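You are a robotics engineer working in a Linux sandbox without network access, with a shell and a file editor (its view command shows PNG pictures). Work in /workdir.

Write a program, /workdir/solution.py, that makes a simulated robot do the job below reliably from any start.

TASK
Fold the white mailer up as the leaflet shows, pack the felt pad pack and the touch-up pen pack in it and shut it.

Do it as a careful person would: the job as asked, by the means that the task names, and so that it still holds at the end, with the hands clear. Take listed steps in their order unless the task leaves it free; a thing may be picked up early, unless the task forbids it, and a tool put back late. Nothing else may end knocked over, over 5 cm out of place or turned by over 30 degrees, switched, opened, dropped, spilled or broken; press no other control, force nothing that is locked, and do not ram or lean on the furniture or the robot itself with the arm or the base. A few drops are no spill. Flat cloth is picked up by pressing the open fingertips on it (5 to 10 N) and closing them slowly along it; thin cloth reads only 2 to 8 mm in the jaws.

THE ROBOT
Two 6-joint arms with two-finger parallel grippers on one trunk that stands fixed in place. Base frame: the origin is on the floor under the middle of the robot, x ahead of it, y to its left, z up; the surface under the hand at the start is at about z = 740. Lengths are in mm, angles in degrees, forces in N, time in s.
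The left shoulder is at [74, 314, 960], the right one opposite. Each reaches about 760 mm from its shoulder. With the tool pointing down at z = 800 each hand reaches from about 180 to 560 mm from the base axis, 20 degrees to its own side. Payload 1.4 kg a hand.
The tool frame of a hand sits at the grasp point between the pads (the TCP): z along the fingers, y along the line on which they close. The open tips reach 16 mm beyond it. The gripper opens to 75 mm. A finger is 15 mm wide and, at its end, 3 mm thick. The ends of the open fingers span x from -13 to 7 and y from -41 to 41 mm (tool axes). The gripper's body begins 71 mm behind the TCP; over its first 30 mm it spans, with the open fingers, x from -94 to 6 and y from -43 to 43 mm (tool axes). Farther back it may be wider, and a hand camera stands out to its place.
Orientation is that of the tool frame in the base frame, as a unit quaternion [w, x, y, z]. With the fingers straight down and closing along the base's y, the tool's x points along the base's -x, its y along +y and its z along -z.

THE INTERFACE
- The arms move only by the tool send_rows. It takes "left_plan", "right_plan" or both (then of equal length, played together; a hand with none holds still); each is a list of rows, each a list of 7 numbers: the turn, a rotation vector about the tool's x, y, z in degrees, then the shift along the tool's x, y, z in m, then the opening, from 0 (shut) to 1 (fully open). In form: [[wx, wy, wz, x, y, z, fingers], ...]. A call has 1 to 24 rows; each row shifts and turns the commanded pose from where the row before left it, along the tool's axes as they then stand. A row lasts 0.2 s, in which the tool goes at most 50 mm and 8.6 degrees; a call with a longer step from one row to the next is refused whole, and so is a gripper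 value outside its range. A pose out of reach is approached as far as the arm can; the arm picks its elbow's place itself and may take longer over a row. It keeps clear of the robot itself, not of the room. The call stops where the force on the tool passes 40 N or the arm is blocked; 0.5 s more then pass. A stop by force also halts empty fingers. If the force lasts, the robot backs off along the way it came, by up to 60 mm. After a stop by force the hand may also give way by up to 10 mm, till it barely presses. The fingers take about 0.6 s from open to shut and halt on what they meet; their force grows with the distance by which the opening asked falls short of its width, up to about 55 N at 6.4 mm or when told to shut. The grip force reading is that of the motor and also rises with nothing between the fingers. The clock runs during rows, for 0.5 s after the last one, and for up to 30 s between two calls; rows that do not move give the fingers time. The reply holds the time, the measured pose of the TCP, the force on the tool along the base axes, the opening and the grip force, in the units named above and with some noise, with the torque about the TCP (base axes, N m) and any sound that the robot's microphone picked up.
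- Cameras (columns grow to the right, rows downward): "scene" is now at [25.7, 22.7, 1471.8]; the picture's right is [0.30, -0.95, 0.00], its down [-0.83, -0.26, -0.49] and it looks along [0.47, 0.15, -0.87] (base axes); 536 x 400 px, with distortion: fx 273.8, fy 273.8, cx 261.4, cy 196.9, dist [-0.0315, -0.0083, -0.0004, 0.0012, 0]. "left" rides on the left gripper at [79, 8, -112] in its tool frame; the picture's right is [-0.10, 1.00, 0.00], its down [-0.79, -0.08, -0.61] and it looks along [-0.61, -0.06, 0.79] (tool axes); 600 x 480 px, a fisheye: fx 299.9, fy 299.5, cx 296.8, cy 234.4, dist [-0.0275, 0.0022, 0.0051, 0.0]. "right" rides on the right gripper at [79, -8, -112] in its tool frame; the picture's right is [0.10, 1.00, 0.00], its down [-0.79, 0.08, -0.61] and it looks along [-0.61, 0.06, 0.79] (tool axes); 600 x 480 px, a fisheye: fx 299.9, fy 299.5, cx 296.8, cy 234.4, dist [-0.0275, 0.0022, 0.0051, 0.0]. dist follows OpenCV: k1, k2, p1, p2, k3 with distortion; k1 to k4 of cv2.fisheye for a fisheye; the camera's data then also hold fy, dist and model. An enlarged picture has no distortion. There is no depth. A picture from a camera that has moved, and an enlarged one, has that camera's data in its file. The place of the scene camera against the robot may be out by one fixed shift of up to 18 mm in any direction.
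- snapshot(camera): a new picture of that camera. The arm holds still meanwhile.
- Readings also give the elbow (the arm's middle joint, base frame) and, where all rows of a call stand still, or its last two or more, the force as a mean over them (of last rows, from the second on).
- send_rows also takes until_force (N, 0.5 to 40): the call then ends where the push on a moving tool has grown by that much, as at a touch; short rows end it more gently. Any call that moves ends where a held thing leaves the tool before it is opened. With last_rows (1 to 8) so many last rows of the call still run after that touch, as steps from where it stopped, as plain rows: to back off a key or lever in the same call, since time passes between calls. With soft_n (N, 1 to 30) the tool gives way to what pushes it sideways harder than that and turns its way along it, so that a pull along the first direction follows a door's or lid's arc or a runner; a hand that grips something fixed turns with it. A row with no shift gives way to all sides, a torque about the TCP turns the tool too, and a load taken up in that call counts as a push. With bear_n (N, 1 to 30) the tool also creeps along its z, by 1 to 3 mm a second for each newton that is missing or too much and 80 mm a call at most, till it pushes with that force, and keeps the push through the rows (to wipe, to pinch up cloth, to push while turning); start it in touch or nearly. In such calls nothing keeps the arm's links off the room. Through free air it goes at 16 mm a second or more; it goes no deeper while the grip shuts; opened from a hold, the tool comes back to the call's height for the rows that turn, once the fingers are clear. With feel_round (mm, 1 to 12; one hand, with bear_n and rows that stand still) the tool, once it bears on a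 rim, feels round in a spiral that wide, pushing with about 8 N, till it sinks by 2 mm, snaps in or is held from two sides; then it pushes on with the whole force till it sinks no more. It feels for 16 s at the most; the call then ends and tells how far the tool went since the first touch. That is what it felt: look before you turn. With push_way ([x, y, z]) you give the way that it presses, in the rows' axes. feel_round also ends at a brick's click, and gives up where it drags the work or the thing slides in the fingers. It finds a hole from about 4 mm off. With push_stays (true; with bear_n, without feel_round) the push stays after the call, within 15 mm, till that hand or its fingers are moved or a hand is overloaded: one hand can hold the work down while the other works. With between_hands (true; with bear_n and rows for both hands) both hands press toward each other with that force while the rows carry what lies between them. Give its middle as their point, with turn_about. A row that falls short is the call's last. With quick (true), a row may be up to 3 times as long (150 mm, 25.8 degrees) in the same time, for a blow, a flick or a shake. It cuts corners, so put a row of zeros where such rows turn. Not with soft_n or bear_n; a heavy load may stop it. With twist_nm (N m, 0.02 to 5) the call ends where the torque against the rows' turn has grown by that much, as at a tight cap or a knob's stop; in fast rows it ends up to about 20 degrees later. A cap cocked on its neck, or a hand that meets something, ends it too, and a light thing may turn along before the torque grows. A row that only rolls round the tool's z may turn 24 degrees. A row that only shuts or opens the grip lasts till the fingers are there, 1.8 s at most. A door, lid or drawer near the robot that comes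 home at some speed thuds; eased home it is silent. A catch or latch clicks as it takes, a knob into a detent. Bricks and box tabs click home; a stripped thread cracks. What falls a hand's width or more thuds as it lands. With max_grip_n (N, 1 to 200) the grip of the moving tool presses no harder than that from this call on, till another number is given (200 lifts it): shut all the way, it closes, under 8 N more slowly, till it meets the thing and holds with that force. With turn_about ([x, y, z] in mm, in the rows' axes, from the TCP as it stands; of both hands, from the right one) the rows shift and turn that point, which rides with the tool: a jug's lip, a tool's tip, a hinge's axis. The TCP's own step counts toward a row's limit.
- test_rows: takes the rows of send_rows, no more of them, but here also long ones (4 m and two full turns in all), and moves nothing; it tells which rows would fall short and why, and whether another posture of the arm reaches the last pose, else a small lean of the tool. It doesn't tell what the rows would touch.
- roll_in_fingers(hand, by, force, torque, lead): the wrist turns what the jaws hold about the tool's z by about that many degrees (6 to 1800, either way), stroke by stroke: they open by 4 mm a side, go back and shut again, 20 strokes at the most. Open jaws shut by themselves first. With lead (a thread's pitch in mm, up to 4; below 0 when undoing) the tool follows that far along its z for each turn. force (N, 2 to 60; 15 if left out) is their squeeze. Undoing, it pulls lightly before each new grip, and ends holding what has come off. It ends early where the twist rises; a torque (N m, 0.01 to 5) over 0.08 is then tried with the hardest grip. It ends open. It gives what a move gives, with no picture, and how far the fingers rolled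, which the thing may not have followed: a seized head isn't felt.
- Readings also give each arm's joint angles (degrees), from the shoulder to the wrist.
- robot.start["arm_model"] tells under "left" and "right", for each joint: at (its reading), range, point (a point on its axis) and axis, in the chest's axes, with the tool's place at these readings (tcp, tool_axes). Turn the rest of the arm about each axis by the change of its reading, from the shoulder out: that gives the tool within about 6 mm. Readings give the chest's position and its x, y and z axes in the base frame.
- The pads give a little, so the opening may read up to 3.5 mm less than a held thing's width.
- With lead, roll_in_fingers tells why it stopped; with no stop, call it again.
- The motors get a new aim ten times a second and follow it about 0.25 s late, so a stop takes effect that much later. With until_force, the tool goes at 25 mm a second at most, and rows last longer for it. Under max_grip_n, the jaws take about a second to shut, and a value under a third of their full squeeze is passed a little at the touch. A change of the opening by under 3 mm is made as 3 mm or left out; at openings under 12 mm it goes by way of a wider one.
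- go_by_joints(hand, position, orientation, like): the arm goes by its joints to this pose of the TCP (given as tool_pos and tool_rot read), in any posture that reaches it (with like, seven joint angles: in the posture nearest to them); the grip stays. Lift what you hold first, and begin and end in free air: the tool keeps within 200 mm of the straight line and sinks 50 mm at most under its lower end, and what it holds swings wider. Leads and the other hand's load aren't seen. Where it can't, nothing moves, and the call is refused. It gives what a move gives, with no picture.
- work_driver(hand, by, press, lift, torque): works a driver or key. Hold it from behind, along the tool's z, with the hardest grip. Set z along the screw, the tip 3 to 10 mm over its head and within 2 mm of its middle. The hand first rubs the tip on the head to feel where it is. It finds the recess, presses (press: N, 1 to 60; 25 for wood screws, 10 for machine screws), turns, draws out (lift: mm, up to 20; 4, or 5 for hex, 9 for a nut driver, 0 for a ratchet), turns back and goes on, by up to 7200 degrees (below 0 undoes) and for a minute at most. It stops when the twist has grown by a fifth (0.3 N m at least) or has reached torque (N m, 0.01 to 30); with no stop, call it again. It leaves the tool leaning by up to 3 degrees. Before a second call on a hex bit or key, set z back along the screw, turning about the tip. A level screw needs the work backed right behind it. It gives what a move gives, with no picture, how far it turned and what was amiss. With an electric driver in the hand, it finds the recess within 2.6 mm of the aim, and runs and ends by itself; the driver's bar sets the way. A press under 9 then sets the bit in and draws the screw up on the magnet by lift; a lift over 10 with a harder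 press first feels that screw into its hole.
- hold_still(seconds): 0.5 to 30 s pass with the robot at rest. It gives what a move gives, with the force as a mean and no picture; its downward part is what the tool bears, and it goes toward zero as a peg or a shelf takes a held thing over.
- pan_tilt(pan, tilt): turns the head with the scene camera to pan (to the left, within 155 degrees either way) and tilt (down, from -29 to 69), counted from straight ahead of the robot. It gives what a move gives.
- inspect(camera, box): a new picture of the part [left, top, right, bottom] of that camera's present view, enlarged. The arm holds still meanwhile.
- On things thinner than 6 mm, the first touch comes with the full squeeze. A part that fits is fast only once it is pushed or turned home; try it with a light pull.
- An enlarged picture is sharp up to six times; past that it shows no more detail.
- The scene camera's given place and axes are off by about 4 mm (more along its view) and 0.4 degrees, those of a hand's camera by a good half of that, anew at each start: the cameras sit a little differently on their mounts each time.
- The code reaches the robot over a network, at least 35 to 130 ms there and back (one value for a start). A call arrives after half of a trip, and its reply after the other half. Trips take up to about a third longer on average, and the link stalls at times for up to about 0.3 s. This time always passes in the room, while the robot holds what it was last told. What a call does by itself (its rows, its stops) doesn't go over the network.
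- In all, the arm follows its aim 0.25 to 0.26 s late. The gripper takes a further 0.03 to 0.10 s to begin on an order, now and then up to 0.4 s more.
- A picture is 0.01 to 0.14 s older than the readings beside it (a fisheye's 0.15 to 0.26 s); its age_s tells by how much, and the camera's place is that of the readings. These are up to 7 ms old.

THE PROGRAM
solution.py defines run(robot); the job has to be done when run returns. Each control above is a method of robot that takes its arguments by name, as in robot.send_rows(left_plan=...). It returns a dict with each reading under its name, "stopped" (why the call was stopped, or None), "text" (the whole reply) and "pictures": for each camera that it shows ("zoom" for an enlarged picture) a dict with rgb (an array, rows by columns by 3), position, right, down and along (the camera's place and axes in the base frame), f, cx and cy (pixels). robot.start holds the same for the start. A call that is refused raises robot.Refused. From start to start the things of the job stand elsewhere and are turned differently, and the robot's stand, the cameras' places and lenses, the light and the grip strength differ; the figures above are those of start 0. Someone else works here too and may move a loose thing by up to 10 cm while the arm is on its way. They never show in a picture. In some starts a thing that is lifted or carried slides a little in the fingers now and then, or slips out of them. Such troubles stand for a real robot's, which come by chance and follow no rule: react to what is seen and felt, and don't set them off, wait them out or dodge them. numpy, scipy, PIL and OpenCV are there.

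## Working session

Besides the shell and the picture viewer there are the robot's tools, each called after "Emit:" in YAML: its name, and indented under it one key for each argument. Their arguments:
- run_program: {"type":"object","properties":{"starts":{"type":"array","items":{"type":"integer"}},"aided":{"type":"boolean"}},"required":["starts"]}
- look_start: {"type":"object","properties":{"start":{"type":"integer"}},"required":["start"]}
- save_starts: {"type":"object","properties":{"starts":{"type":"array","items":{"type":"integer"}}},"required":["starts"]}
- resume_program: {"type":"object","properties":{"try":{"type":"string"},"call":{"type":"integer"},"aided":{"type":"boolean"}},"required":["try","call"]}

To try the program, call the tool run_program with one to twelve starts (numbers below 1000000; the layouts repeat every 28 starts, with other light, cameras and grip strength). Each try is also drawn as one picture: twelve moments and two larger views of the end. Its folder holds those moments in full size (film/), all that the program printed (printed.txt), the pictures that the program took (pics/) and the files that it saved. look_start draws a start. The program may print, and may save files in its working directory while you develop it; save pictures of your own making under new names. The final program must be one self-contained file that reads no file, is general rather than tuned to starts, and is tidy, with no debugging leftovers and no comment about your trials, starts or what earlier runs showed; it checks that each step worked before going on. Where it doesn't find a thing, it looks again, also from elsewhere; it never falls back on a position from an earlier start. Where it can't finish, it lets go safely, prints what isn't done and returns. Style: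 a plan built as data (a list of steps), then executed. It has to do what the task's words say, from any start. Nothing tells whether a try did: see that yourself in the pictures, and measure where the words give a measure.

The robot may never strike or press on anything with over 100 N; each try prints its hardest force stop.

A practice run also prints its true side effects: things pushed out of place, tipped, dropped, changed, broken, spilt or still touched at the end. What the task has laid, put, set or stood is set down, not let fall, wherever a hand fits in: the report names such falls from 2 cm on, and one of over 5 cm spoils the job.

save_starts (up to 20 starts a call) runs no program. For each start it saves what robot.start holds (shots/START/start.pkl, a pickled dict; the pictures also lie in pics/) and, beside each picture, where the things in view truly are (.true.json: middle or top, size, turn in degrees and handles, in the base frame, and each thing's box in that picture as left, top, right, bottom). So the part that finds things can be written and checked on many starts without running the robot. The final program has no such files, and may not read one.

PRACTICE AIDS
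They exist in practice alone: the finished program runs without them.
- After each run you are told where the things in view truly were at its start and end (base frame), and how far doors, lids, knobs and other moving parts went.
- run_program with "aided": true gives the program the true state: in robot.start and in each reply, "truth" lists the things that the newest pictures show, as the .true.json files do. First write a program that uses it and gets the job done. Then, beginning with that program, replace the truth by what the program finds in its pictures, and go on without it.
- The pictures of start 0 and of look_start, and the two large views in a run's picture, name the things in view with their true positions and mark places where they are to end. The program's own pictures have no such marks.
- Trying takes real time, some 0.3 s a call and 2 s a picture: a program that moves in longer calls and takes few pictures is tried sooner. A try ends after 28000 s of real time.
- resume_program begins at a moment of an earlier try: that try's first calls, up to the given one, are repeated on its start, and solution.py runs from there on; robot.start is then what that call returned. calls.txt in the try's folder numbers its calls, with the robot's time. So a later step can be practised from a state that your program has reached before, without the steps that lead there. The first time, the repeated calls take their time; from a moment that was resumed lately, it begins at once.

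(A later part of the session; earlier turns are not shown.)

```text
truly, at the start (base frame, mm): white mailer middle [428.0, 120.0, 741.0], turned 158.0 degrees; felt pad pack middle [365.0, -318.0, 748.0], turned -48.0 degrees; white mailer inside top [426.0, 116.0, 743.0], turned 158.0 degrees; touch-up pen pack middle [378.0, 398.0, 748.0], turned 151.0 degrees; white mailer right lid wing middle [272.0, 12.0, 741.0], turned to 0.0 degrees (shut 90.0, open 0.0); white mailer tuck flap middle [339.0, -97.0, 741.0], turned to -0.0 degrees (shut 90.0, open 0.0); white mailer lid middle [367.0, -27.0, 741.0], turned to -0.0 degrees (shut 90.0, open 0.0); white mailer right back ear middle [294.0, 90.0, 741.0], turned to 0.0 degrees (shut 90.0, open 0.0); white mailer right front ear middle [354.0, 236.0, 741.0], turned to -0.0 degrees (shut 90.0, open 0.0); white mailer back wall middle [397.0, 45.0, 741.0], turned to -0.0 degrees (shut 90.0, open 0.0); white mailer right wall top middle [285.0, 179.0, 741.0], turned to -0.0 degrees (shut 90.0, open 0.0); white mailer right inner wall middle [256.0, 191.0, 741.0], turned to -0.0 degrees (shut 90.0, open 0.0); white mailer right outer wall middle [315.0, 167.0, 741.0], turned to -0.0 degrees (shut 90.0, open 0.0); white mailer left lid wing middle [462.0, -67.0, 741.0], turned to 0.0 degrees (shut 90.0, open 0.0); white mailer front wall middle [459.0, 194.0, 741.0], turned to 0.0 degrees (shut 90.0, open 0.0); white mailer left back ear middle [502.0, 4.0, 741.0], turned to 0.0 degrees (shut 90.0, open 0.0)
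truly, at the end (base frame, mm): white mailer middle [422.0, 155.0, 742.0], turned 164.0 degrees; felt pad pack middle [415.0, -355.0, 748.0], turned -1.0 degrees; white mailer inside top [421.0, 151.0, 743.0], turned 164.0 degrees; touch-up pen pack middle [414.0, 456.0, 748.0], turned -180.0 degrees; white mailer right front ear middle [335.0, 261.0, 742.0], turned to 0.0 degrees (shut 90.0, open 0.0); white mailer right inner wall middle [243.0, 205.0, 742.0], turned to 0.0 degrees (shut 90.0, open 0.0); white mailer right wall top middle [273.0, 197.0, 742.0], turned to -0.0 degrees (shut 90.0, open 0.0); white mailer right outer wall middle [304.0, 188.0, 742.0], turned to 0.0 degrees (shut 90.0, open 0.0); white mailer front wall middle [444.0, 232.0, 742.0], turned to 0.0 degrees (shut 90.0, open 0.0); white mailer right back ear middle [292.0, 109.0, 742.0], turned to 0.0 degrees (shut 90.0, open 0.0); mailer leaflet middle [649.0, -320.0, 873.0], turned -90.0 degrees; white mailer tuck flap middle [359.0, -71.0, 742.0], turned to 0.0 degrees (shut 90.0, open 0.0); white mailer left front ear middle [552.0, 201.0, 742.0], turned to 0.0 degrees (shut 90.0, open 0.0); white mailer back wall middle [400.0, 77.0, 742.0], turned to -0.0 degrees (shut 90.0, open 0.0); white mailer right lid wing middle [280.0, 29.0, 742.0], turned to 0.0 degrees (shut 90.0, open 0.0)
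truly, parts that move: white mailer right lid wing turns from 90 (shut) to 0 (open) degrees: 0 at the start, 0 to 0 on the way, 0 at the end; white mailer tuck flap turns from 90 (shut) to 0 (open) degrees: -0 at the start, -0 to -0 on the way, 0 at the end; white mailer lid turns from 90 (shut) to 0 (open) degrees: -0 at the start, -0 to -0 on the way, 0 at the end; white mailer right back ear turns from 90 (shut) to 0 (open) degrees: 0 at the start, 0 to 0 on the way, 0 at the end; white mailer right front ear turns from 90 (shut) to 0 (open) degrees: -0 at the start, -0 to -0 on the way, 0 at the end; white mailer back wall turns from 90 (shut) to 0 (open) degrees: -0 at the start, -0 to -0 on the way, -0 at the end; white mailer right wall top turns from 90 (shut) to 0 (open) degrees: -0 at the start, -0 to -0 on the way, -0 at the end; white mailer right inner wall turns from 90 (shut) to 0 (open) degrees: -0 at the start, -0 to -0 on the way, 0 at the end
slide the mailer between the hands: the left arm does not reach [425. 293. 801.]
slide the mailer between the hands: the left arm does not reach [425. 293. 801.]
slide the mailer between the hands: the left arm does not reach [425. 293. 801.]
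slide the mailer between the hands: the left arm does not reach [425. 293. 801.]
slide the mailer between the hands: the left arm does not reach [425. 293. 801.]
slide the mailer between the hands: the left arm does not reach [425. 293. 801.]
Not done: slide the mailer between the hands; calibrate the arms there; lay the felt pad pack aside; lay the pen pack aside; raise the front wall; fold the front wall up; raise the back wall; fold the back wall up; bend the left wing back; bend the right wing back; fold the left front ear in; fold the left back ear in; fold the right front ear in; fold the right back ear in; square the front wall; square the back wall; lift the right flap; roll the right flap over; lift the left flap; roll the left flap over; pack the felt pad pack; pack the pen pack; fold the tuck in; fold the right wing in; fold the left wing in; shut the lid

start 95: the program ran to its end; ended at 1174 s after 482 calls; force stops 0; side effects: none; picture: runs/139_start95/film.png
truly, at the start (base frame, mm): white mailer middle [454.0, 28.0, 741.0], turned -64.0 degrees; felt pad pack middle [450.0, -252.0, 748.0], turned -102.0 degrees; white mailer inside top [457.0, 29.0, 743.0], turned -64.0 degrees; touch-up pen pack middle [579.0, 401.0, 748.0], turned 61.0 degrees; white mailer left front ear middle [334.0, 95.0, 741.0], turned to -0.0 degrees (shut 90.0, open 0.0); white mailer left inner wall middle [373.0, 196.0, 741.0], turned to -0.0 degrees (shut 90.0, open 0.0); white mailer left wall top middle [387.0, 167.0, 741.0], turned to -0.0 degrees (shut 90.0, open 0.0); white mailer left outer wall middle [401.0, 138.0, 741.0], turned to -0.0 degrees (shut 90.0, open 0.0); white mailer front wall middle [381.0, -7.0, 741.0], turned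 to 0.0 degrees (shut 90.0, open 0.0); white mailer right front ear middle [431.0, -108.0, 741.0], turned to -0.0 degrees (shut 90.0, open 0.0); white mailer left back ear middle [476.0, 163.0, 741.0], turned to 0.0 degrees (shut 90.0, open 0.0); white mailer right outer wall middle [506.0, -83.0, 741.0], turned to -0.0 degrees (shut 90.0, open 0.0); white mailer back wall middle [526.0, 62.0, 741.0], turned to -0.0 degrees (shut 90.0, open 0.0); white mailer right wall top middle [520.0, -112.0, 741.0], turned to -0.0 degrees (shut 90.0, open 0.0); white mailer left lid wing middle [553.0, 189.0, 741.0], turned to 0.0 degrees (shut 90.0, open 0.0); white mailer right inner wall middle [534.0, -141.0, 741.0], turned to -0.0 degrees (shut 90.0, open 0.0)
truly, at the end (base frame, mm): white mailer middle [448.0, 38.0, 741.0], turned -86.0 degrees; touch-up pen pack middle [435.0, 36.0, 751.0], turned -89.0 degrees; white mailer left wall top middle [442.0, 128.0, 800.0], turned to 83.4 degrees (shut 90.0, open 0.0); white mailer left front ear middle [413.0, 126.0, 769.0], turned to 89.4 degrees (shut 90.0, open 0.0); white mailer left outer wall middle [442.0, 132.0, 771.0], turned to 89.6 degrees (shut 90.0, open 0.0); white mailer left inner wall middle [443.0, 125.0, 772.0], turned to 95.8 degrees (shut 90.0, open 0.0); white mailer left lid wing middle [444.0, 121.0, 776.0], turned to 89.0 degrees (shut 90.0, open 0.0); white mailer right wall top middle [454.0, -52.0, 800.0], turned to 81.3 degrees (shut 90.0, open 0.0); white mailer right outer wall middle [454.0, -55.0, 771.0], turned to 89.6 degrees (shut 90.0, open 0.0)
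truly, parts that move: white mailer left front ear turns from 90 (shut) to 0 (open) degrees: -0 at the start, -23.5 to 172 on the way, 89.4 at the end; white mailer left inner wall turns from 90 (shut) to 0 (open) degrees: -0 at the start, -0.1 to 123.8 on the way, 95.8 at the end; white mailer left wall top turns from 90 (shut) to 0 (open) degrees: -0 at the start, -0 to 98.7 on the way, 83.4 at the end; white mailer left outer wall turns from 90 (shut) to 0 (open) degrees: -0 at the start, -0 to 90.5 on the way, 89.6 at the end; white mailer front wall turns from 90 (shut) to 0 (open) degrees: 0 at the start, 0 to 144.8 on the way, 89.3 at the end; white mailer right front ear turns from 90 (shut) to 0 (open) degrees: -0 at the start, -23.5 to 172 on the way, 89.4 at the end; white mailer left back ear turns from 90 (shut) to 0 (open) degrees: 0 at the start, -27.8 to 169.6 on the way, 89.5 at the end; white mailer right outer wall turns from 90 (shut) to 0 (open) degrees: -0 at the start, -0.4 to 90.6 on the way, 89.6 at the end
The mailer is folded, packed and shut.

start 96: the program ran to its end; ended at 1493 s after 736 calls; force stops 0; side effects: none; picture: runs/139_start96/film.png
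truly, at the start (base frame, mm): white mailer middle [414.0, 41.0, 741.0], turned -110.0 degrees; felt pad pack middle [382.0, -352.0, 748.0], turned -107.0 degrees; white mailer inside top [417.0, 40.0, 743.0], turned -110.0 degrees; touch-up pen pack middle [535.0, 360.0, 748.0], turned 144.0 degrees; white mailer right front ear middle [301.0, -38.0, 741.0], turned to -0.0 degrees (shut 90.0, open 0.0); white mailer right inner wall middle [350.0, -134.0, 741.0], turned to -0.0 degrees (shut 90.0, open 0.0); white mailer right wall top middle [361.0, -105.0, 741.0], turned to -0.0 degrees (shut 90.0, open 0.0); white mailer right outer wall middle [372.0, -74.0, 741.0], turned to -0.0 degrees (shut 90.0, open 0.0); white mailer right back ear middle [449.0, -92.0, 741.0], turned to 0.0 degrees (shut 90.0, open 0.0); white mailer front wall middle [338.0, 68.0, 741.0], turned to 0.0 degrees (shut 90.0, open 0.0); white mailer back wall middle [489.0, 13.0, 741.0], turned to -0.0 degrees (shut 90.0, open 0.0); white mailer right lid wing middle [528.0, -111.0, 741.0], turned to 0.0 degrees (shut 90.0, open 0.0); white mailer left front ear middle [378.0, 174.0, 741.0], turned to -0.0 degrees (shut 90.0, open 0.0); white mailer lid middle [563.0, -14.0, 741.0], turned to -0.0 degrees (shut 90.0, open 0.0); white mailer left outer wall middle [456.0, 156.0, 741.0], turned to -0.0 degrees (shut 90.0, open 0.0); white mailer left inner wall middle [478.0, 216.0, 741.0], turned to -0.0 degrees (shut 90.0, open 0.0)
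truly, at the end (base frame, mm): white mailer middle [394.0, 2.0, 741.0], turned -88.0 degrees; touch-up pen pack middle [381.0, -1.0, 751.0], turned 91.0 degrees; mailer leaflet middle [609.0, -375.0, 873.0], turned -80.0 degrees; white mailer left wall top middle [391.0, 92.0, 800.0], turned to 81.0 degrees (shut 90.0, open 0.0); white mailer left front ear middle [361.0, 91.0, 769.0], turned to 89.4 degrees (shut 90.0, open 0.0); white mailer left outer wall middle [390.0, 95.0, 771.0], turned to 89.6 degrees (shut 90.0, open 0.0); white mailer left inner wall middle [391.0, 88.0, 772.0], turned to 98.2 degrees (shut 90.0, open 0.0); white mailer left lid wing middle [392.0, 83.0, 776.0], turned to 92.6 degrees (shut 90.0, open 0.0); white mailer right wall top middle [397.0, -88.0, 800.0], turned to 80.8 degrees (shut 90.0, open 0.0); white mailer right front ear middle [368.0, -89.0, 769.0], turned to 89.4 degrees (shut 90.0, open 0.0); white mailer right outer wall middle [397.0, -92.0, 771.0], turned to 89.6 degrees (shut 90.0, open 0.0); white mailer right inner wall middle [397.0, -85.0, 772.0], turned to 98.4 degrees (shut 90.0, open 0.0); white mailer right lid wing middle [398.0, -81.0, 776.0], turned to 89.0 degrees (shut 90.0, open 0.0); white mailer right back ear middle [425.0, -87.0, 769.0], turned to 89.5 degrees (shut 90.0, open 0.0); white mailer front wall middle [342.0, 0.0, 770.0], turned to 89.3 degrees (shut 90.0, open 0.0); white mailer lid middle [394.0, 2.0, 797.0], turned to 91.5 degrees (shut 90.0, open 0.0)
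truly, parts that move: white mailer right front ear turns from 90 (shut) to 0 (open) degrees: -0 at the start, -22 to 172 on the way, 89.4 at the end; white mailer right inner wall turns from 90 (shut) to 0 (open) degrees: -0 at the start, -0 to 110.9 on the way, 98.4 at the end; white mailer right wall top turns from 90 (shut) to 0 (open) degrees: -0 at the start, -0.3 to 98 on the way, 80.8 at the end; white mailer right outer wall turns from 90 (shut) to 0 (open) degrees: -0 at the start, -0.8 to 90.6 on the way, 89.6 at the end; white mailer right back ear turns from 90 (shut) to 0 (open) degrees: 0 at the start, -25.6 to 172 on the way, 89.5 at the end; white mailer front wall turns from 90 (shut) to 0 (open) degrees: 0 at the start, 0 to 144.2 on the way, 89.3 at the end; white mailer back wall turns from 90 (shut) to 0 (open) degrees: -0 at the start, -0 to 146.9 on the way, 91.2 at the end; white mailer right lid wing turns from 90 (shut) to 0 (open) degrees: 0 at the start, 0 to 150.5 on the way, 89 at the end
The mailer is folded, packed and shut.

start 97: the program ran to its end; ended at 1209 s after 507 calls; force stops 0; side effects: none; picture: runs/139_start97/film.png
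truly, at the start (base frame, mm): white mailer middle [454.0, 77.0, 741.0], turned -79.0 degrees; felt pad pack middle [354.0, -207.0, 748.0], turned 121.0 degrees; white mailer inside top [458.0, 77.0, 743.0], turned -79.0 degrees; touch-up pen pack middle [402.0, 353.0, 748.0], turned -169.0 degrees; white mailer left front ear middle [355.0, 172.0, 741.0], turned to -0.0 degrees (shut 90.0, open 0.0); white mailer left outer wall middle [431.0, 197.0, 741.0], turned to -0.0 degrees (shut 90.0, open 0.0); white mailer left wall top middle [424.0, 229.0, 741.0], turned to -0.0 degrees (shut 90.0, open 0.0); white mailer front wall middle [375.0, 62.0, 741.0], turned to 0.0 degrees (shut 90.0, open 0.0); white mailer left inner wall middle [419.0, 260.0, 741.0], turned to -0.0 degrees (shut 90.0, open 0.0); white mailer left back ear middle [510.0, 202.0, 741.0], turned to 0.0 degrees (shut 90.0, open 0.0); white mailer right front ear middle [397.0, -49.0, 741.0], turned to -0.0 degrees (shut 90.0, open 0.0); white mailer back wall middle [533.0, 92.0, 741.0], turned to -0.0 degrees (shut 90.0, open 0.0); white mailer right outer wall middle [477.0, -44.0, 741.0], turned to -0.0 degrees (shut 90.0, open 0.0); white mailer left lid wing middle [591.0, 208.0, 741.0], turned to 0.0 degrees (shut 90.0, open 0.0); white mailer right wall top middle [483.0, -75.0, 741.0], turned to -0.0 degrees (shut 90.0, open 0.0); white mailer right back ear middle [553.0, -19.0, 741.0], turned to 0.0 degrees (shut 90.0, open 0.0)
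truly, at the end (base frame, mm): white mailer middle [433.0, 99.0, 741.0], turned -86.0 degrees; touch-up pen pack middle [420.0, 98.0, 751.0], turned 91.0 degrees; white mailer left wall top middle [427.0, 189.0, 800.0], turned to 80.6 degrees (shut 90.0, open 0.0); white mailer left front ear middle [398.0, 187.0, 769.0], turned to 89.5 degrees (shut 90.0, open 0.0); white mailer left outer wall middle [427.0, 192.0, 771.0], turned to 89.6 degrees (shut 90.0, open 0.0); white mailer left inner wall middle [428.0, 185.0, 772.0], turned to 98.6 degrees (shut 90.0, open 0.0); white mailer left lid wing middle [429.0, 181.0, 776.0], turned to 89.0 degrees (shut 90.0, open 0.0); white mailer front wall middle [381.0, 96.0, 770.0], turned to 89.2 degrees (shut 90.0, open 0.0); white mailer tuck flap middle [384.0, 96.0, 769.0], turned to 88.2 degrees (shut 90.0, open 0.0); white mailer lid middle [434.0, 99.0, 797.0], turned to 91.4 degrees (shut 90.0, open 0.0); black mini drawer middle [352.0, -792.0, 762.0], turned -86.0 degrees; white mailer back wall middle [484.0, 102.0, 771.0], turned to 91.3 degrees (shut 90.0, open 0.0)
truly, parts that move: white mailer left front ear turns from 90 (shut) to 0 (open) degrees: -0 at the start, -27.5 to 170.8 on the way, 89.5 at the end; white mailer left outer wall turns from 90 (shut) to 0 (open) degrees: -0 at the start, -0 to 90.4 on the way, 89.6 at the end; white mailer left wall top turns from 90 (shut) to 0 (open) degrees: -0 at the start, -0 to 96.3 on the way, 80.6 at the end; white mailer front wall turns from 90 (shut) to 0 (open) degrees: 0 at the start, 0 to 146.2 on the way, 89.2 at the end; white mailer left inner wall turns from 90 (shut) to 0 (open) degrees: -0 at the start, -0 to 110.6 on the way, 98.6 at the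 end; white mailer left back ear turns from 90 (shut) to 0 (open) degrees: 0 at the start, -27.8 to 170.2 on the way, 89.4 at the end; white mailer right front ear turns from 90 (shut) to 0 (open) degrees: -0 at the start, -27.5 to 172 on the way, 89.5 at the end; white mailer back wall turns from 90 (shut) to 0 (open) degrees: -0 at the start, -0 to 147.8 on the way, 91.3 at the end
pack the felt pad pack: the felt pad pack was moved, or the fingers missed it
The mailer is folded, packed and shut.
```

```bash
cd /workdir; cat /tmp/sheet.py; ls runs/139_start90/pics | grep zoom.png | tr '\n' ' '; echo; sed -n 1,230p fin/track.py
```

```text
import sys,glob
from PIL import Image,ImageDraw
d=sys.argv[1]; fs=sorted(glob.glob(d+'/pics/*_zoom.png'))[int(sys.argv[2]):int(sys.argv[3]) or None]
W,H=400,300
cols=4
im=Image.new('RGB',(W*cols,H*((len(fs)+cols-1)//cols)))
for i,f in enumerate(fs):
    a=Image.open(f).convert('RGB'); a.thumbnail((W,H)); ImageDraw.Draw(a).text((3,3),f.split('/')[-1],fill='red'); im.paste(a,(i%cols*W,i//cols*H))
im.save('/tmp/m.png')
006_zoom.png 035_zoom.png 075_zoom.png 090_zoom.png 107_zoom.png 135_zoom.png 144_zoom.png 169_zoom.png 175_zoom.png 186_zoom.png 197_zoom.png 208_zoom.png 219_zoom.png 230_zoom.png 240_zoom.png 244_zoom.png 


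# ---------------------------------------------------------------- following the folds
def flat_labels():
    """Which panel lies at each millimetre of the flat blank."""
    labels = np.full((460, 460), -1, 'i4')
    for k, panel in enumerate(PANELS.values()):
        cv2.fillPoly(labels, [((panel[3] + [150, 230])[:, ::-1] * 16).astype('i4')], k, shift=4)
    return labels


def panel_faces(point, axis, outline):
    """A panel's outer face, which ends where the bend begins, its middle and its inner face."""
    outer = outline + 3 * np.cross(Z, axis)[:2] * (np.abs((outline - point[:2]) @ axis[1::-1]) < .1)[:, None]
    loops = (outer, -CARD / 2), (outline, 0), (outline, CARD / 2)
    return np.array([[(x, y, z, 1) for x, y in loop] for loop, z in loops])


LABELS = flat_labels()
FACES = [panel_faces(*panel[1:]) for panel in PANELS.values()]
CUTS = np.stack([EDGE_POINT + a * np.cross(Z, EDGE_NORMAL) + b * Z
                 for a, b in ((-2, -1), (2, -1), (2, 1), (-2, 1))], 1)
CUT_SHADE = 90
MOUTH = np.array([(-50, -85, 58, 1), (50, -85, 58, 1), (50, 85, 58, 1), (-50, 85, 58, 1)])
# The change of a fold that moves the card by about a millimetre.
PER_MM = {'floor': .5, 'back': .4, 'lid': .5, 'outer': .6}


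def uncovered(view, rig):
    """The pixels in which neither an arm nor a pack stands."""
    def disc(image, P, radius):
        size = radius * view.pic['f'] / max(at(inv(view.camera), P)[2], 100)
        cv2.circle(image, view.pixels(P).clip(-9999, 9999).astype(int), int(size), 1, -1)
    covered, near = np.zeros((2, *view.r.shape), 'u1')
    hand = [*itertools.product((-80, -40, 0), (-50, 0, 50), (-55, -100)),
            *itertools.product([-10], (-35, 0, 35), [-10]), WRIST, (85, 0, -115)]
    for arm in rig.arms.values():
        T, _, points = arm.true_chain(arm.q)
        wrist = at(T, WRIST)
        motor = unit(points[4] - wrist)
        for a, b, radius in ((points[2], points[3], 56), (points[3], wrist, 45),
                             (wrist + 50 * motor, wrist + 85 * motor, 40), (*at(T, [[0, 0, -122], [85, 0, -120]]), 13)):
            for P in np.linspace(a, b, 12):
                disc(covered, P, radius)
        for P in at(T, hand):
            disc(near, P, 48)
    packs = (view.green < .86) | (view.tint('felt pad pack')[1] > .6) & (view.r < .5)
    packs = grown(opened(packs.astype('u1'), 7), 5)
    dark = grown(opened((view.r < .62).astype('u1'), 9), 9)
    return 1 - (covered | packs | near & dark)


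class Likeness:
    """Compares an enlarged picture with drawings of the mailer: its white faces, less the brown cut edges."""

    def __init__(self, view, scenery, known, lit):
        self.view, self.scenery, self.known = view, (scenery * 255).astype('u1'), known
        self.card, pic = (view.faces(lit) * 255).astype('u1'), view.pic
        self.lens = np.array([[pic['f'], 0, pic['cx']], [0, pic['f'], pic['cy']], [0, 0, 1]]) @ inv(view.camera)[:3]

    def drawing(self, box, folds):
        """The panels, the shade in the tray as the lid comes down, and the cut edges that no panel hides."""
        def pixels(P):
            return (P[..., :2] / P[..., 2:] * 16).astype('i4')

        def paint(k):
            for face in pixels(FACES[k][int(eyes[k, 2] > 0):][:2] @ lenses[k].T):
                cv2.fillPoly(image, [face], 255, shift=4)
        poses = np.array(list(panel_poses(box, folds).values()))
        image, lenses, back = self.scenery.copy(), self.lens @ poses, np.linalg.inv(poses)
        eyes = (back @ self.view.camera[:, 3])[:, :3]
        for k in range(len(poses)):
            paint(k)
        if folds['lid'] > 15:
            cv2.fillPoly(image, [pixels(MOUTH @ lenses[0].T)], np.interp(folds['lid'], [15, 55], [255, 40]), shift=4)
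            for name in ('lid', 'tuck'):
                paint(list(PANELS).index(name))
        facing = ((eyes[EDGE_PANEL] - EDGE_POINT) * EDGE_NORMAL).sum(1) > 90
        panel = EDGE_PANEL[facing]
        points = poses[panel] @ np.c_[EDGE_POINT + EDGE_NORMAL, np.ones(len(facing))][facing, :, None]
        points = (points[..., 0] @ back.transpose(0, 2, 1))[..., :3]
        heights = eyes[:, None, 2:]
        share = (points[..., 2:] - np.sign(heights) * CARD / 2) / (points[..., 2:] - heights + 1e-9)
        crossing = np.clip(points + share * (eyes[:, None] - points) + [150.5, 230.5, 0], 0, 459).astype(int)
        covered = (LABELS[crossing[..., 0], crossing[..., 1]] == np.arange(len(poses))[:, None]) & (share[..., 0] > 0)
        cuts = CUTS[facing] @ lenses[panel, :, :3].transpose(0, 2, 1) + lenses[panel, None, :, 3]
        for cut in pixels(cuts[~covered.any(0)]):
            cv2.fillConvexPoly(image, cut, CUT_SHADE, shift=4)
        return image

    def difference(self, a, b, level):
        """Where two images differ, at a scale halved so many times; edges count for more than even shading."""
        image = cv2.subtract(a, b, mask=self.known, dtype=cv2.CV_32F)
        for _ in range(level):
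            image = cv2.pyrDown(image)
        return (image - .85 * cv2.GaussianBlur(image, (0, 0), 2)).ravel() * (2 ** level / 255)

    def misfit(self, box, folds, level):
        """About how many pixels the drawing gets wrong."""
        return np.square(self.difference(self.card, self.drawing(box, folds), level)).sum()

    def best(self, options, level):
        """Of options (pose, folds, how far-fetched), the pose and folds that are most like the picture."""
        return min(options, key=lambda option: self.misfit(*option[:2], level) + option[2])[:2]

    def refine(self, box, folds, free, levels):
        """Damped Gauss-Newton steps on blurred pictures; what the picture does not show stays as it is."""
        def state(x):
            x = x * scale
            return slid(box, x[:3]), {**folds, **{name: folds[name] + a for name, a in zip(free, x[3:])}}

        def drawn(x):
            return self.drawing(*state(x))
        scale = np.array([1, 1, .3] + [PER_MM.get(name.split()[-1], 1.2) for name in free])
        x, each = np.zeros(len(scale)), np.eye(len(scale))
        for level in levels:
            step = 2 ** level
            J = np.array([self.difference(drawn(x + d), drawn(x - d), level) for d in each * step / 2]) / step
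            x += np.linalg.solve(J @ J.T + .2 * each, J @ self.difference(self.card, drawn(x), level) - .1 * x)
        return state(x)

    def likely(self, box, folds, loose, count):
        """The few settings of the loose creases that are most like the picture, and well apart."""
        grid = np.array([*itertools.product(*loose.values())])
        options = [{**folds, **dict(zip(loose, angles))} for angles in grid]
        misfits = np.array([self.misfit(box, option, 2) for option in options])
        for _ in range(count if loose else 0):
            k = misfits.argmin()
            misfits[np.abs(grid[:, :2] - grid[k, :2]).max(1) < 16] = np.inf
            yield options[k]

    def agreement(self, box, folds):
        """How much of the drawing's contrast is found in the picture, from 0 to 1."""
        drawn, seen = (self.difference(image, self.scenery, 1) for image in (self.drawing(box, folds), self.card))
        return drawn @ seen / np.sqrt((drawn @ drawn) * (seen @ seen) + 1)

    def fit(self, box, folds, slack, loose, reach):
        """The pose and folds that the picture shows. slack: creases that may have given a little;
        loose: the angles at which others may stand; reach: how far to search."""
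        def settle(box, folds):
            for name in slack:
                if name not in loose:
                    options = [(box, {**folds, name: folds[name] + a}, .5 * abs(a)) for a in range(-24, 25, 3)]
                    box, folds = self.best(options, 2)
            return *self.refine(box, folds, free, (2, 2, 1)), 0

        def settled(box, folds, count):
            return [settle(box, option) for option in (folds, *self.likely(box, folds, loose, count))]
        free = list(dict.fromkeys([*slack, *loose]))
        found = self.best(settled(box, folds, 3), 1)
        folds = {**folds, **{name: found[1][name] for name in loose}}
        shifts, turns = range(-36 * reach, 36 * reach + 1, 12), range(-15 * reach, 15 * reach + 1, 5)
        moved = self.best([(slid(box, move), folds, .5 * np.linalg.norm(move) / reach)
                           for move in itertools.product(shifts, shifts, turns)], 3)[0]
        moved = self.refine(moved, folds, (), (3, 3, 2))[0]
        found = self.best([(*found, 0), *settled(moved, folds, 2)], 1)
        return self.refine(*found, free, (1, 1))


class Eyes:
    """The head camera, held still over the table."""

    def __init__(self, rig, pan, tilt):
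        self.rig, self.levelling, self.gaze = rig, np.eye(4), (pan, tilt)
        rig.call('pan_tilt', pan=pan, tilt=tilt)
        self.whole, self.scenery = self.wide(), 0

    def view(self, pic, wood=None):
        return View(pic, self.levelling @ camera_pose(pic), wood)

    def wide(self):
        return self.view(self.rig.call('snapshot', camera='scene')['pictures']['scene'])

    def glance(self, aside):
        """A picture with the head turned aside, after which it turns back."""
        pan, tilt = self.gaze
        self.rig.call('pan_tilt', pan=pan + aside, tilt=tilt)
        view = self.wide()
        self.rig.call('pan_tilt', pan=pan, tilt=tilt)
        return view

    def zoom(self, points, margin=9):
        """An enlarged picture that holds these points."""
        uv, size = self.whole.pixels(points), np.array(self.whole.r.shape[::-1])
        half = size * min(.5, max(1 / 12, *((np.ptp(uv, axis=0) / 2 + margin) / size)))
        middle = np.clip((uv.min(0) + uv.max(0)) / 2, half, size - half)
        box = [int(v) for v in (*(middle - half), *(middle + half))]
        return self.view(self.rig.call('inspect', camera='scene', box=box)['pictures']['zoom'], self.whole.wood)

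    def blank(self, level=False):
        """Pose of the flat blank, or None. It lies level, so it can also show how the camera is tilted."""
        self.whole = self.wide()
        rough = spot_blank(self.whole)
        if rough is None:
            return None
        view = self.zoom(at(rough, EDGE_POINT))
        moved, spread = (nudge, [9, 9, 12, .5, .5, 3]) if level else (slid, [9, 9, 3.])
        _, T, count, share = fit_flat(view.pic, lambda x: (view.camera, moved(rough, x)), np.array(spread),
                                      (12, 8, 4, 3, 3))
        if count < 120 or share < .7:
            return None
        flat = on_table(*T[:2, 3], heading(T))
        self.levelling = flat @ inv(T) @ self.levelling
        covered = np.zeros(self.whole.r.shape, 'u1')
        for outline in FACES:
            cv2.fillPoly(covered, [self.whole.pixels(at(T, outline[1, :, :3])).round().astype('i4')], 1)
        # What else looks white, such as a glare on the table, is kept in mind so as not to take it for card.
        self.scenery = np.where(uncovered(self.whole, self.rig) > grown(covered, 7), self.whole.faces(), self.scenery)
        return flat

    def mailer(self, box, folds, slack, loose):
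        """The pose and folds of the mailer, which were these. It is sought farther off if they fit badly."""
        states = [folds] + [{**folds, name: a} for name, span in loose.items()
                            for a in np.linspace(span[0], span[-1], 4)]
        points = np.concatenate([at(T, outline[1, :, :3]) for state in states
                                 for T, outline in zip(panel_poses(box, state).values(), FACES)])
        best = (-1, None)
        for reach in (1, 3):
            view = self.zoom(points, 13 * reach)
            ground = on_level(view.pic, view.camera, np.indices(view.r.shape)[::-1].reshape(2, -1).T, TABLE)
            behind = sample(self.scenery, self.whole.pixels(ground)).reshape(view.r.shape)
            likeness = Likeness(view, behind, uncovered(view, self.rig), lit='lid' in loose)
            found = likeness.fit(box, folds, slack, loose, reach)
            best = max(best, (likeness.agreement(*found), found), key=lambda option: option[0])
            self.rig.log(best[0])
            if best[0] > .75:
                break
        if best[0] < .5:
            raise Trouble('the mailer is not to be seen')
        return best[1]
```

```bash
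cd /workdir; wc -l fin/*.py solution.py; cat fin/push.py
```

```text
    93 fin/aided.py
   268 fin/arm.py
    17 fin/clear.py
    17 fin/dbg.py
    13 fin/ends.py
     6 fin/ex.py
   217 fin/geo.py
     7 fin/lint.py
    93 fin/main.py
    13 fin/mk.py
   597 fin/ops.py
   342 fin/prep.py
     4 fin/probe.py
    73 fin/psim.py
   146 fin/push.py
    25 fin/rt.py
    37 fin/same.py
   219 fin/see.py
    14 fin/surv.py
    11 fin/t.py
   230 fin/track.py
  2052 solution.py
  4494 total


# ---------------------------------------------------------------- pushing the flat blank about
# The middle of the blank's weight, and how far that spreads. Places in the table's plane are complex numbers.
HUB, GYRATION = 38., 130.
OUTLINE = EDGE_POINT[::6] @ [1, 1j, 0] - HUB
# Places on the cut edges with room for a fingertip, and the way in which it pushes there.
RIMS, PUSHES = np.array([(x - HUB + side * y * 1j, u + side * v * 1j) for side in (1, -1) for x, y, u, v in (
    (47.5, 185, -1, 0), (-47.5, 185, 1, 0), (30, 213, 0, -1), (-25, 213, 0, -1), (-77, 136.6, 0, -1),
    (77, 136.6, 0, -1), (-109.4, 72, 1, 0), (-109.4, 30, 1, 0), (169, 130.3, 0, -1), (193, 106, -.94, -.33),
    (144, 124, .55, -.83), (228, 77, 0, -1), (259.8, 35, -1, 0))]).T
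GRID = np.stack(np.broadcast_arrays(*np.ogrid[0:900:5, -600:600:5], TABLE), -1)


def off_leaflet(leaflet, points):
    """The least distance of these points from the leaflet, which leans back from its near left corner."""
    x, y, z = np.moveaxis(np.asarray(points), -1, 0)
    if leaflet is None:
        return np.full(x.shape[:-1], np.inf)
    ahead, beside = leaflet[0] + .5 * (z - TABLE) - x, y - leaflet[1]
    return np.where((ahead > 0) & (beside > 0), np.hypot(ahead, beside), np.maximum(ahead, beside)).min(-1)


def off_packs(packs, points):
    """The least distance of these points from the packs, as seen from above."""
    return np.min([(np.abs(at(inv(T), points)[..., :2]) - PACKS[name][:2] / 2).max(-1).min(-1)
                   for name, T in packs.items()], axis=0)


def cells(places):
    """The indices of these places in GRID."""
    return np.clip(places.real / 5 + .5, 0, 179).astype(int), np.clip(places.imag / 5 + 120.5, 0, 239).astype(int)


def in_plane(blank):
    """Where the blank's hub is, and its turn."""
    return at(blank, HUB * X) @ [1, 1j, 0], blank[:3, 0] @ [1, 1j, 0]


def nearest(arm):
    """How near a flat-lying hand can truly come to the trunk: the robot keeps clear of it by its readings."""
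    T = tips_at([300, 130 * arm.side, FLOOR + 50], tool(-75 * arm.side, 33, -90 * arm.side))
    q, _ = arm.solve(T, np.array([10., 40, 100, 0, 80, 0]))
    true, read = (at(chain(q)[0], HAND)[:, 0].min() for chain in (arm.true_chain, arm.chain))
    return 168 + np.clip(true - read, 0, 15)


def two_finger_moves():
    """For two places on the edge, the slides and turns that pushes there bring about without any friction."""
    twists = unit(np.c_[PUSHES.real, PUSHES.imag, (RIMS.conj() * PUSHES).imag / GYRATION])
    for i, j in itertools.permutations(range(len(RIMS)), 2):
        line = (RIMS[j] - RIMS[i]) / abs(RIMS[j] - RIMS[i])
        jammed = min((line / PUSHES[i]).real, -(line / PUSHES[j]).real) > .65 or twists[i] @ twists[j] < -.8
        for share in () if jammed else (.08, .25, .42, .58, .75, .92):
            yield (i, j), unit(share * twists[i] + (1 - share) * twists[j])


class Pusher:
    """Plans strokes in which a flat-lying fingertip of each hand pushes the blank by its edges."""
    STEP, STEPS = 8., 18
    # In the tool frame: where the flat-lying hand comes too low to pass over a pack.
    BELLY = np.array([(0, 0, 16), (-15, 0, -25), (0, 0, -65), (-60, 0, -65), *[(x, 0, -105) for x in (0, -45, -90)]])

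    def __init__(self, arms, edge, leaflet, packs):
        self.arms, self.edge, self.leaflet, self.packs = arms, edge, leaflet, packs
        self.pairs, twists = map(np.array, zip(*two_finger_moves()))
        self.turns = np.exp(1j * np.outer(twists[:, 2] * self.STEP / GYRATION, np.arange(self.STEPS + 1)))
        slides = (twists @ [self.STEP, self.STEP * 1j, 0])[:, None] * (self.turns[:, 1:] + self.turns[:, :-1]) / 2
        self.hubs = np.c_[np.zeros(len(slides)), slides.cumsum(1)]
        self.used = np.zeros((len(RIMS),) * 2)
        self.tools = {arm: np.array([tool(-azimuth * arm.side, 33, -90 * arm.side) for azimuth in (40, 60, 80, 100)])
                      for arm in arms}
        self.charts = {arm: np.array([self.chart(arm, R) for R in self.tools[arm]]) for arm in arms}
        points = GRID[..., None, :]
        self.free = np.min([off_leaflet(leaflet, points), off_packs(packs, points), GRID[..., 0] - 65], axis=0)

    def chart(self, arm, R):
        """Where on the table the fingertip can lie in this orientation."""
        hand, belly = (GRID[..., None, :] + (part - END) @ R.T for part in (np.r_[HAND, WRIST_MOTOR], self.BELLY))
        x, y, _ = np.moveaxis(GRID + R @ [-44, 0, -182] - arm.points[0], -1, 0)
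        reach, swing = np.hypot(x, y), arm.side * wrap(np.degrees(np.arctan2(R[1, 2], R[0, 2]) - np.arctan2(y, x)))
        return ((reach > 250) & (reach < np.interp(swing, [-120, -60, -20], [455, 530, 555])) & (swing > -120)
                & (swing < 25) & (GRID[..., 0] > self.edge + 8) & (hand[..., 0].min(-1) > nearest(arm))
                & (off_leaflet(self.leaflet, hand) > 20) & (off_packs(self.packs, belly) > 24))

    def room(self, hubs, turns):
        """How far the blank in these poses is from the leaflet, the packs, the robot and the table's edge."""
        outlines = np.asarray(hubs)[..., None] + np.multiply.outer(turns, OUTLINE)
        return np.minimum(self.free[cells(outlines)].min(-1), np.real(hubs) - self.edge - 60)

    def follow(self, arm, hubs, turns, rims):
        """For each route of the blank: the hand's best orientation, its fingertip's places, and which it can take.
        The first place is where the fingertip is set down."""
        ways, tools = turns * PUSHES[rims, None], self.tools[arm]
        slant = ways / np.exp(1j * np.arctan2(tools[:, 1, 2], tools[:, 0, 2]))[:, None, None]
        tips = hubs + turns * RIMS[rims, None] - ways * (6 * np.abs(slant.imag) + .5 * slant.real)
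        tips = np.concatenate([(tips - 12 * ways)[..., :1], tips], -1)
        free = self.charts[arm][(np.arange(len(tools))[:, None, None], *cells(tips))]
        free[..., 1:] &= slant.real > -.2
        best = free.cumprod(-1).sum(-1).argmax(0), np.arange(len(rims))
        return tools[best[0]], tips[best], free[best]

    def strokes(self, hub, yaw, enough):
        """The moves that can be made from this pose: their pairs of places, the blank's poses along them,
        how many steps each can have, and each hand's orientation and places."""
        left, right = (self.follow(arm, hub, np.array([[yaw]]), np.arange(len(RIMS)))[2].all(1) for arm in self.arms)
        usable = left[self.pairs[:, 0]] & right[self.pairs[:, 1]]
        pairs, hubs, turns = self.pairs[usable], hub + yaw * self.hubs[usable], yaw * self.turns[usable]
        hands = left, right = [self.follow(arm, hubs, turns, rims) for arm, rims in zip(self.arms, pairs.T)]
        free = left[2] & right[2] & (left[1].imag > right[1].imag + 50)
        free[:, 1:] &= self.room(hubs, turns) > enough
        return pairs, hubs, turns, free.cumprod(1).sum(1) - 2, hands

    def plan(self, blank, goal, margin):
        """Each hand's poses for the first of the fewest strokes that lead the blank to the goal.
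        A blank that lies far off is hard to reach, so that counts as a longer way. Places at which the fingers
        have pushed before count as dearer, so a stroke that fails is not repeated."""
        start, (goal_hub, goal_turn) = in_plane(blank), in_plane(goal)
        enough = min(margin, self.room(*start) - 3, self.room(goal_hub, goal_turn) - 3)
        queue, seen, best, count = [(0, 0, 0, start, None)], set(), (np.inf, None), itertools.count(1)
        for _ in range(400):
            if not queue or best[0] <= 6:
                break
            _, _, cost, here, first = heapq.heappop(queue)
            pairs, hubs, turns, steps, hands = self.strokes(*here, enough)
            moves, lengths = np.nonzero(np.arange(self.STEPS) < steps[:, None])
            hubs, turns = hubs[moves, lengths + 1] - goal_hub, turns[moves, lengths + 1]
            offs = np.c_[hubs.real, hubs.imag, np.angle(turns / goal_turn) * GYRATION]
            rests = np.linalg.norm(offs * [1, 1, 1.3], axis=1) + 2 * np.maximum(offs[:, 0] - 30, 0)
            costs = cost + 1 + lengths / 30 + (0 if first else .6 * self.used[tuple(pairs[moves].T)])
            order = np.argsort(costs + rests / 40)
            bins = (offs / 14).round() @ [1, 1e3, 1e6]
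            for k in order[np.sort(np.unique(bins[order], return_index=True)[1])]:
                stroke = first or (pairs[moves[k]], hands, moves[k], lengths[k] + 3)
                if rests[k] < best[0] > 6:
                    best = rests[k], stroke
                if bins[k] not in seen:
                    seen.add(bins[k])
                    there = hubs[k] + goal_hub, turns[k]
                    heapq.heappush(queue, (costs[k] + rests[k] / 40, next(count), costs[k], there, stroke))
        if best[1] is None:
            raise Trouble('the mailer lies out of reach')
        pair, hands, move, length = best[1]
        self.used[tuple(pair)] += 1
        return {arm: [tips_at([tip.real, tip.imag, FLOOR + 1], tools[move]) for tip in tips[move, :length]]
                for arm, (tools, tips, _) in zip(self.arms, hands)}
```

```bash
cd /workdir; python /tmp/sheet.py runs/139_start90 5 0; cat runs/139_start90/printed.txt; ls runs/139_start90/pics | wc -l
```

```text
Not done: fold the front wall up; raise the back wall; fold the back wall up; bend the left wing back; bend the right wing back; fold the left front ear in; fold the left back ear in; fold the right front ear in; fold the right back ear in; square the front wall; square the back wall; lift the right flap; roll the right flap over; lift the left flap; roll the left flap over; pack the felt pad pack; pack the pen pack; fold the tuck in; fold the right wing in; fold the left wing in; shut the lid
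128
```

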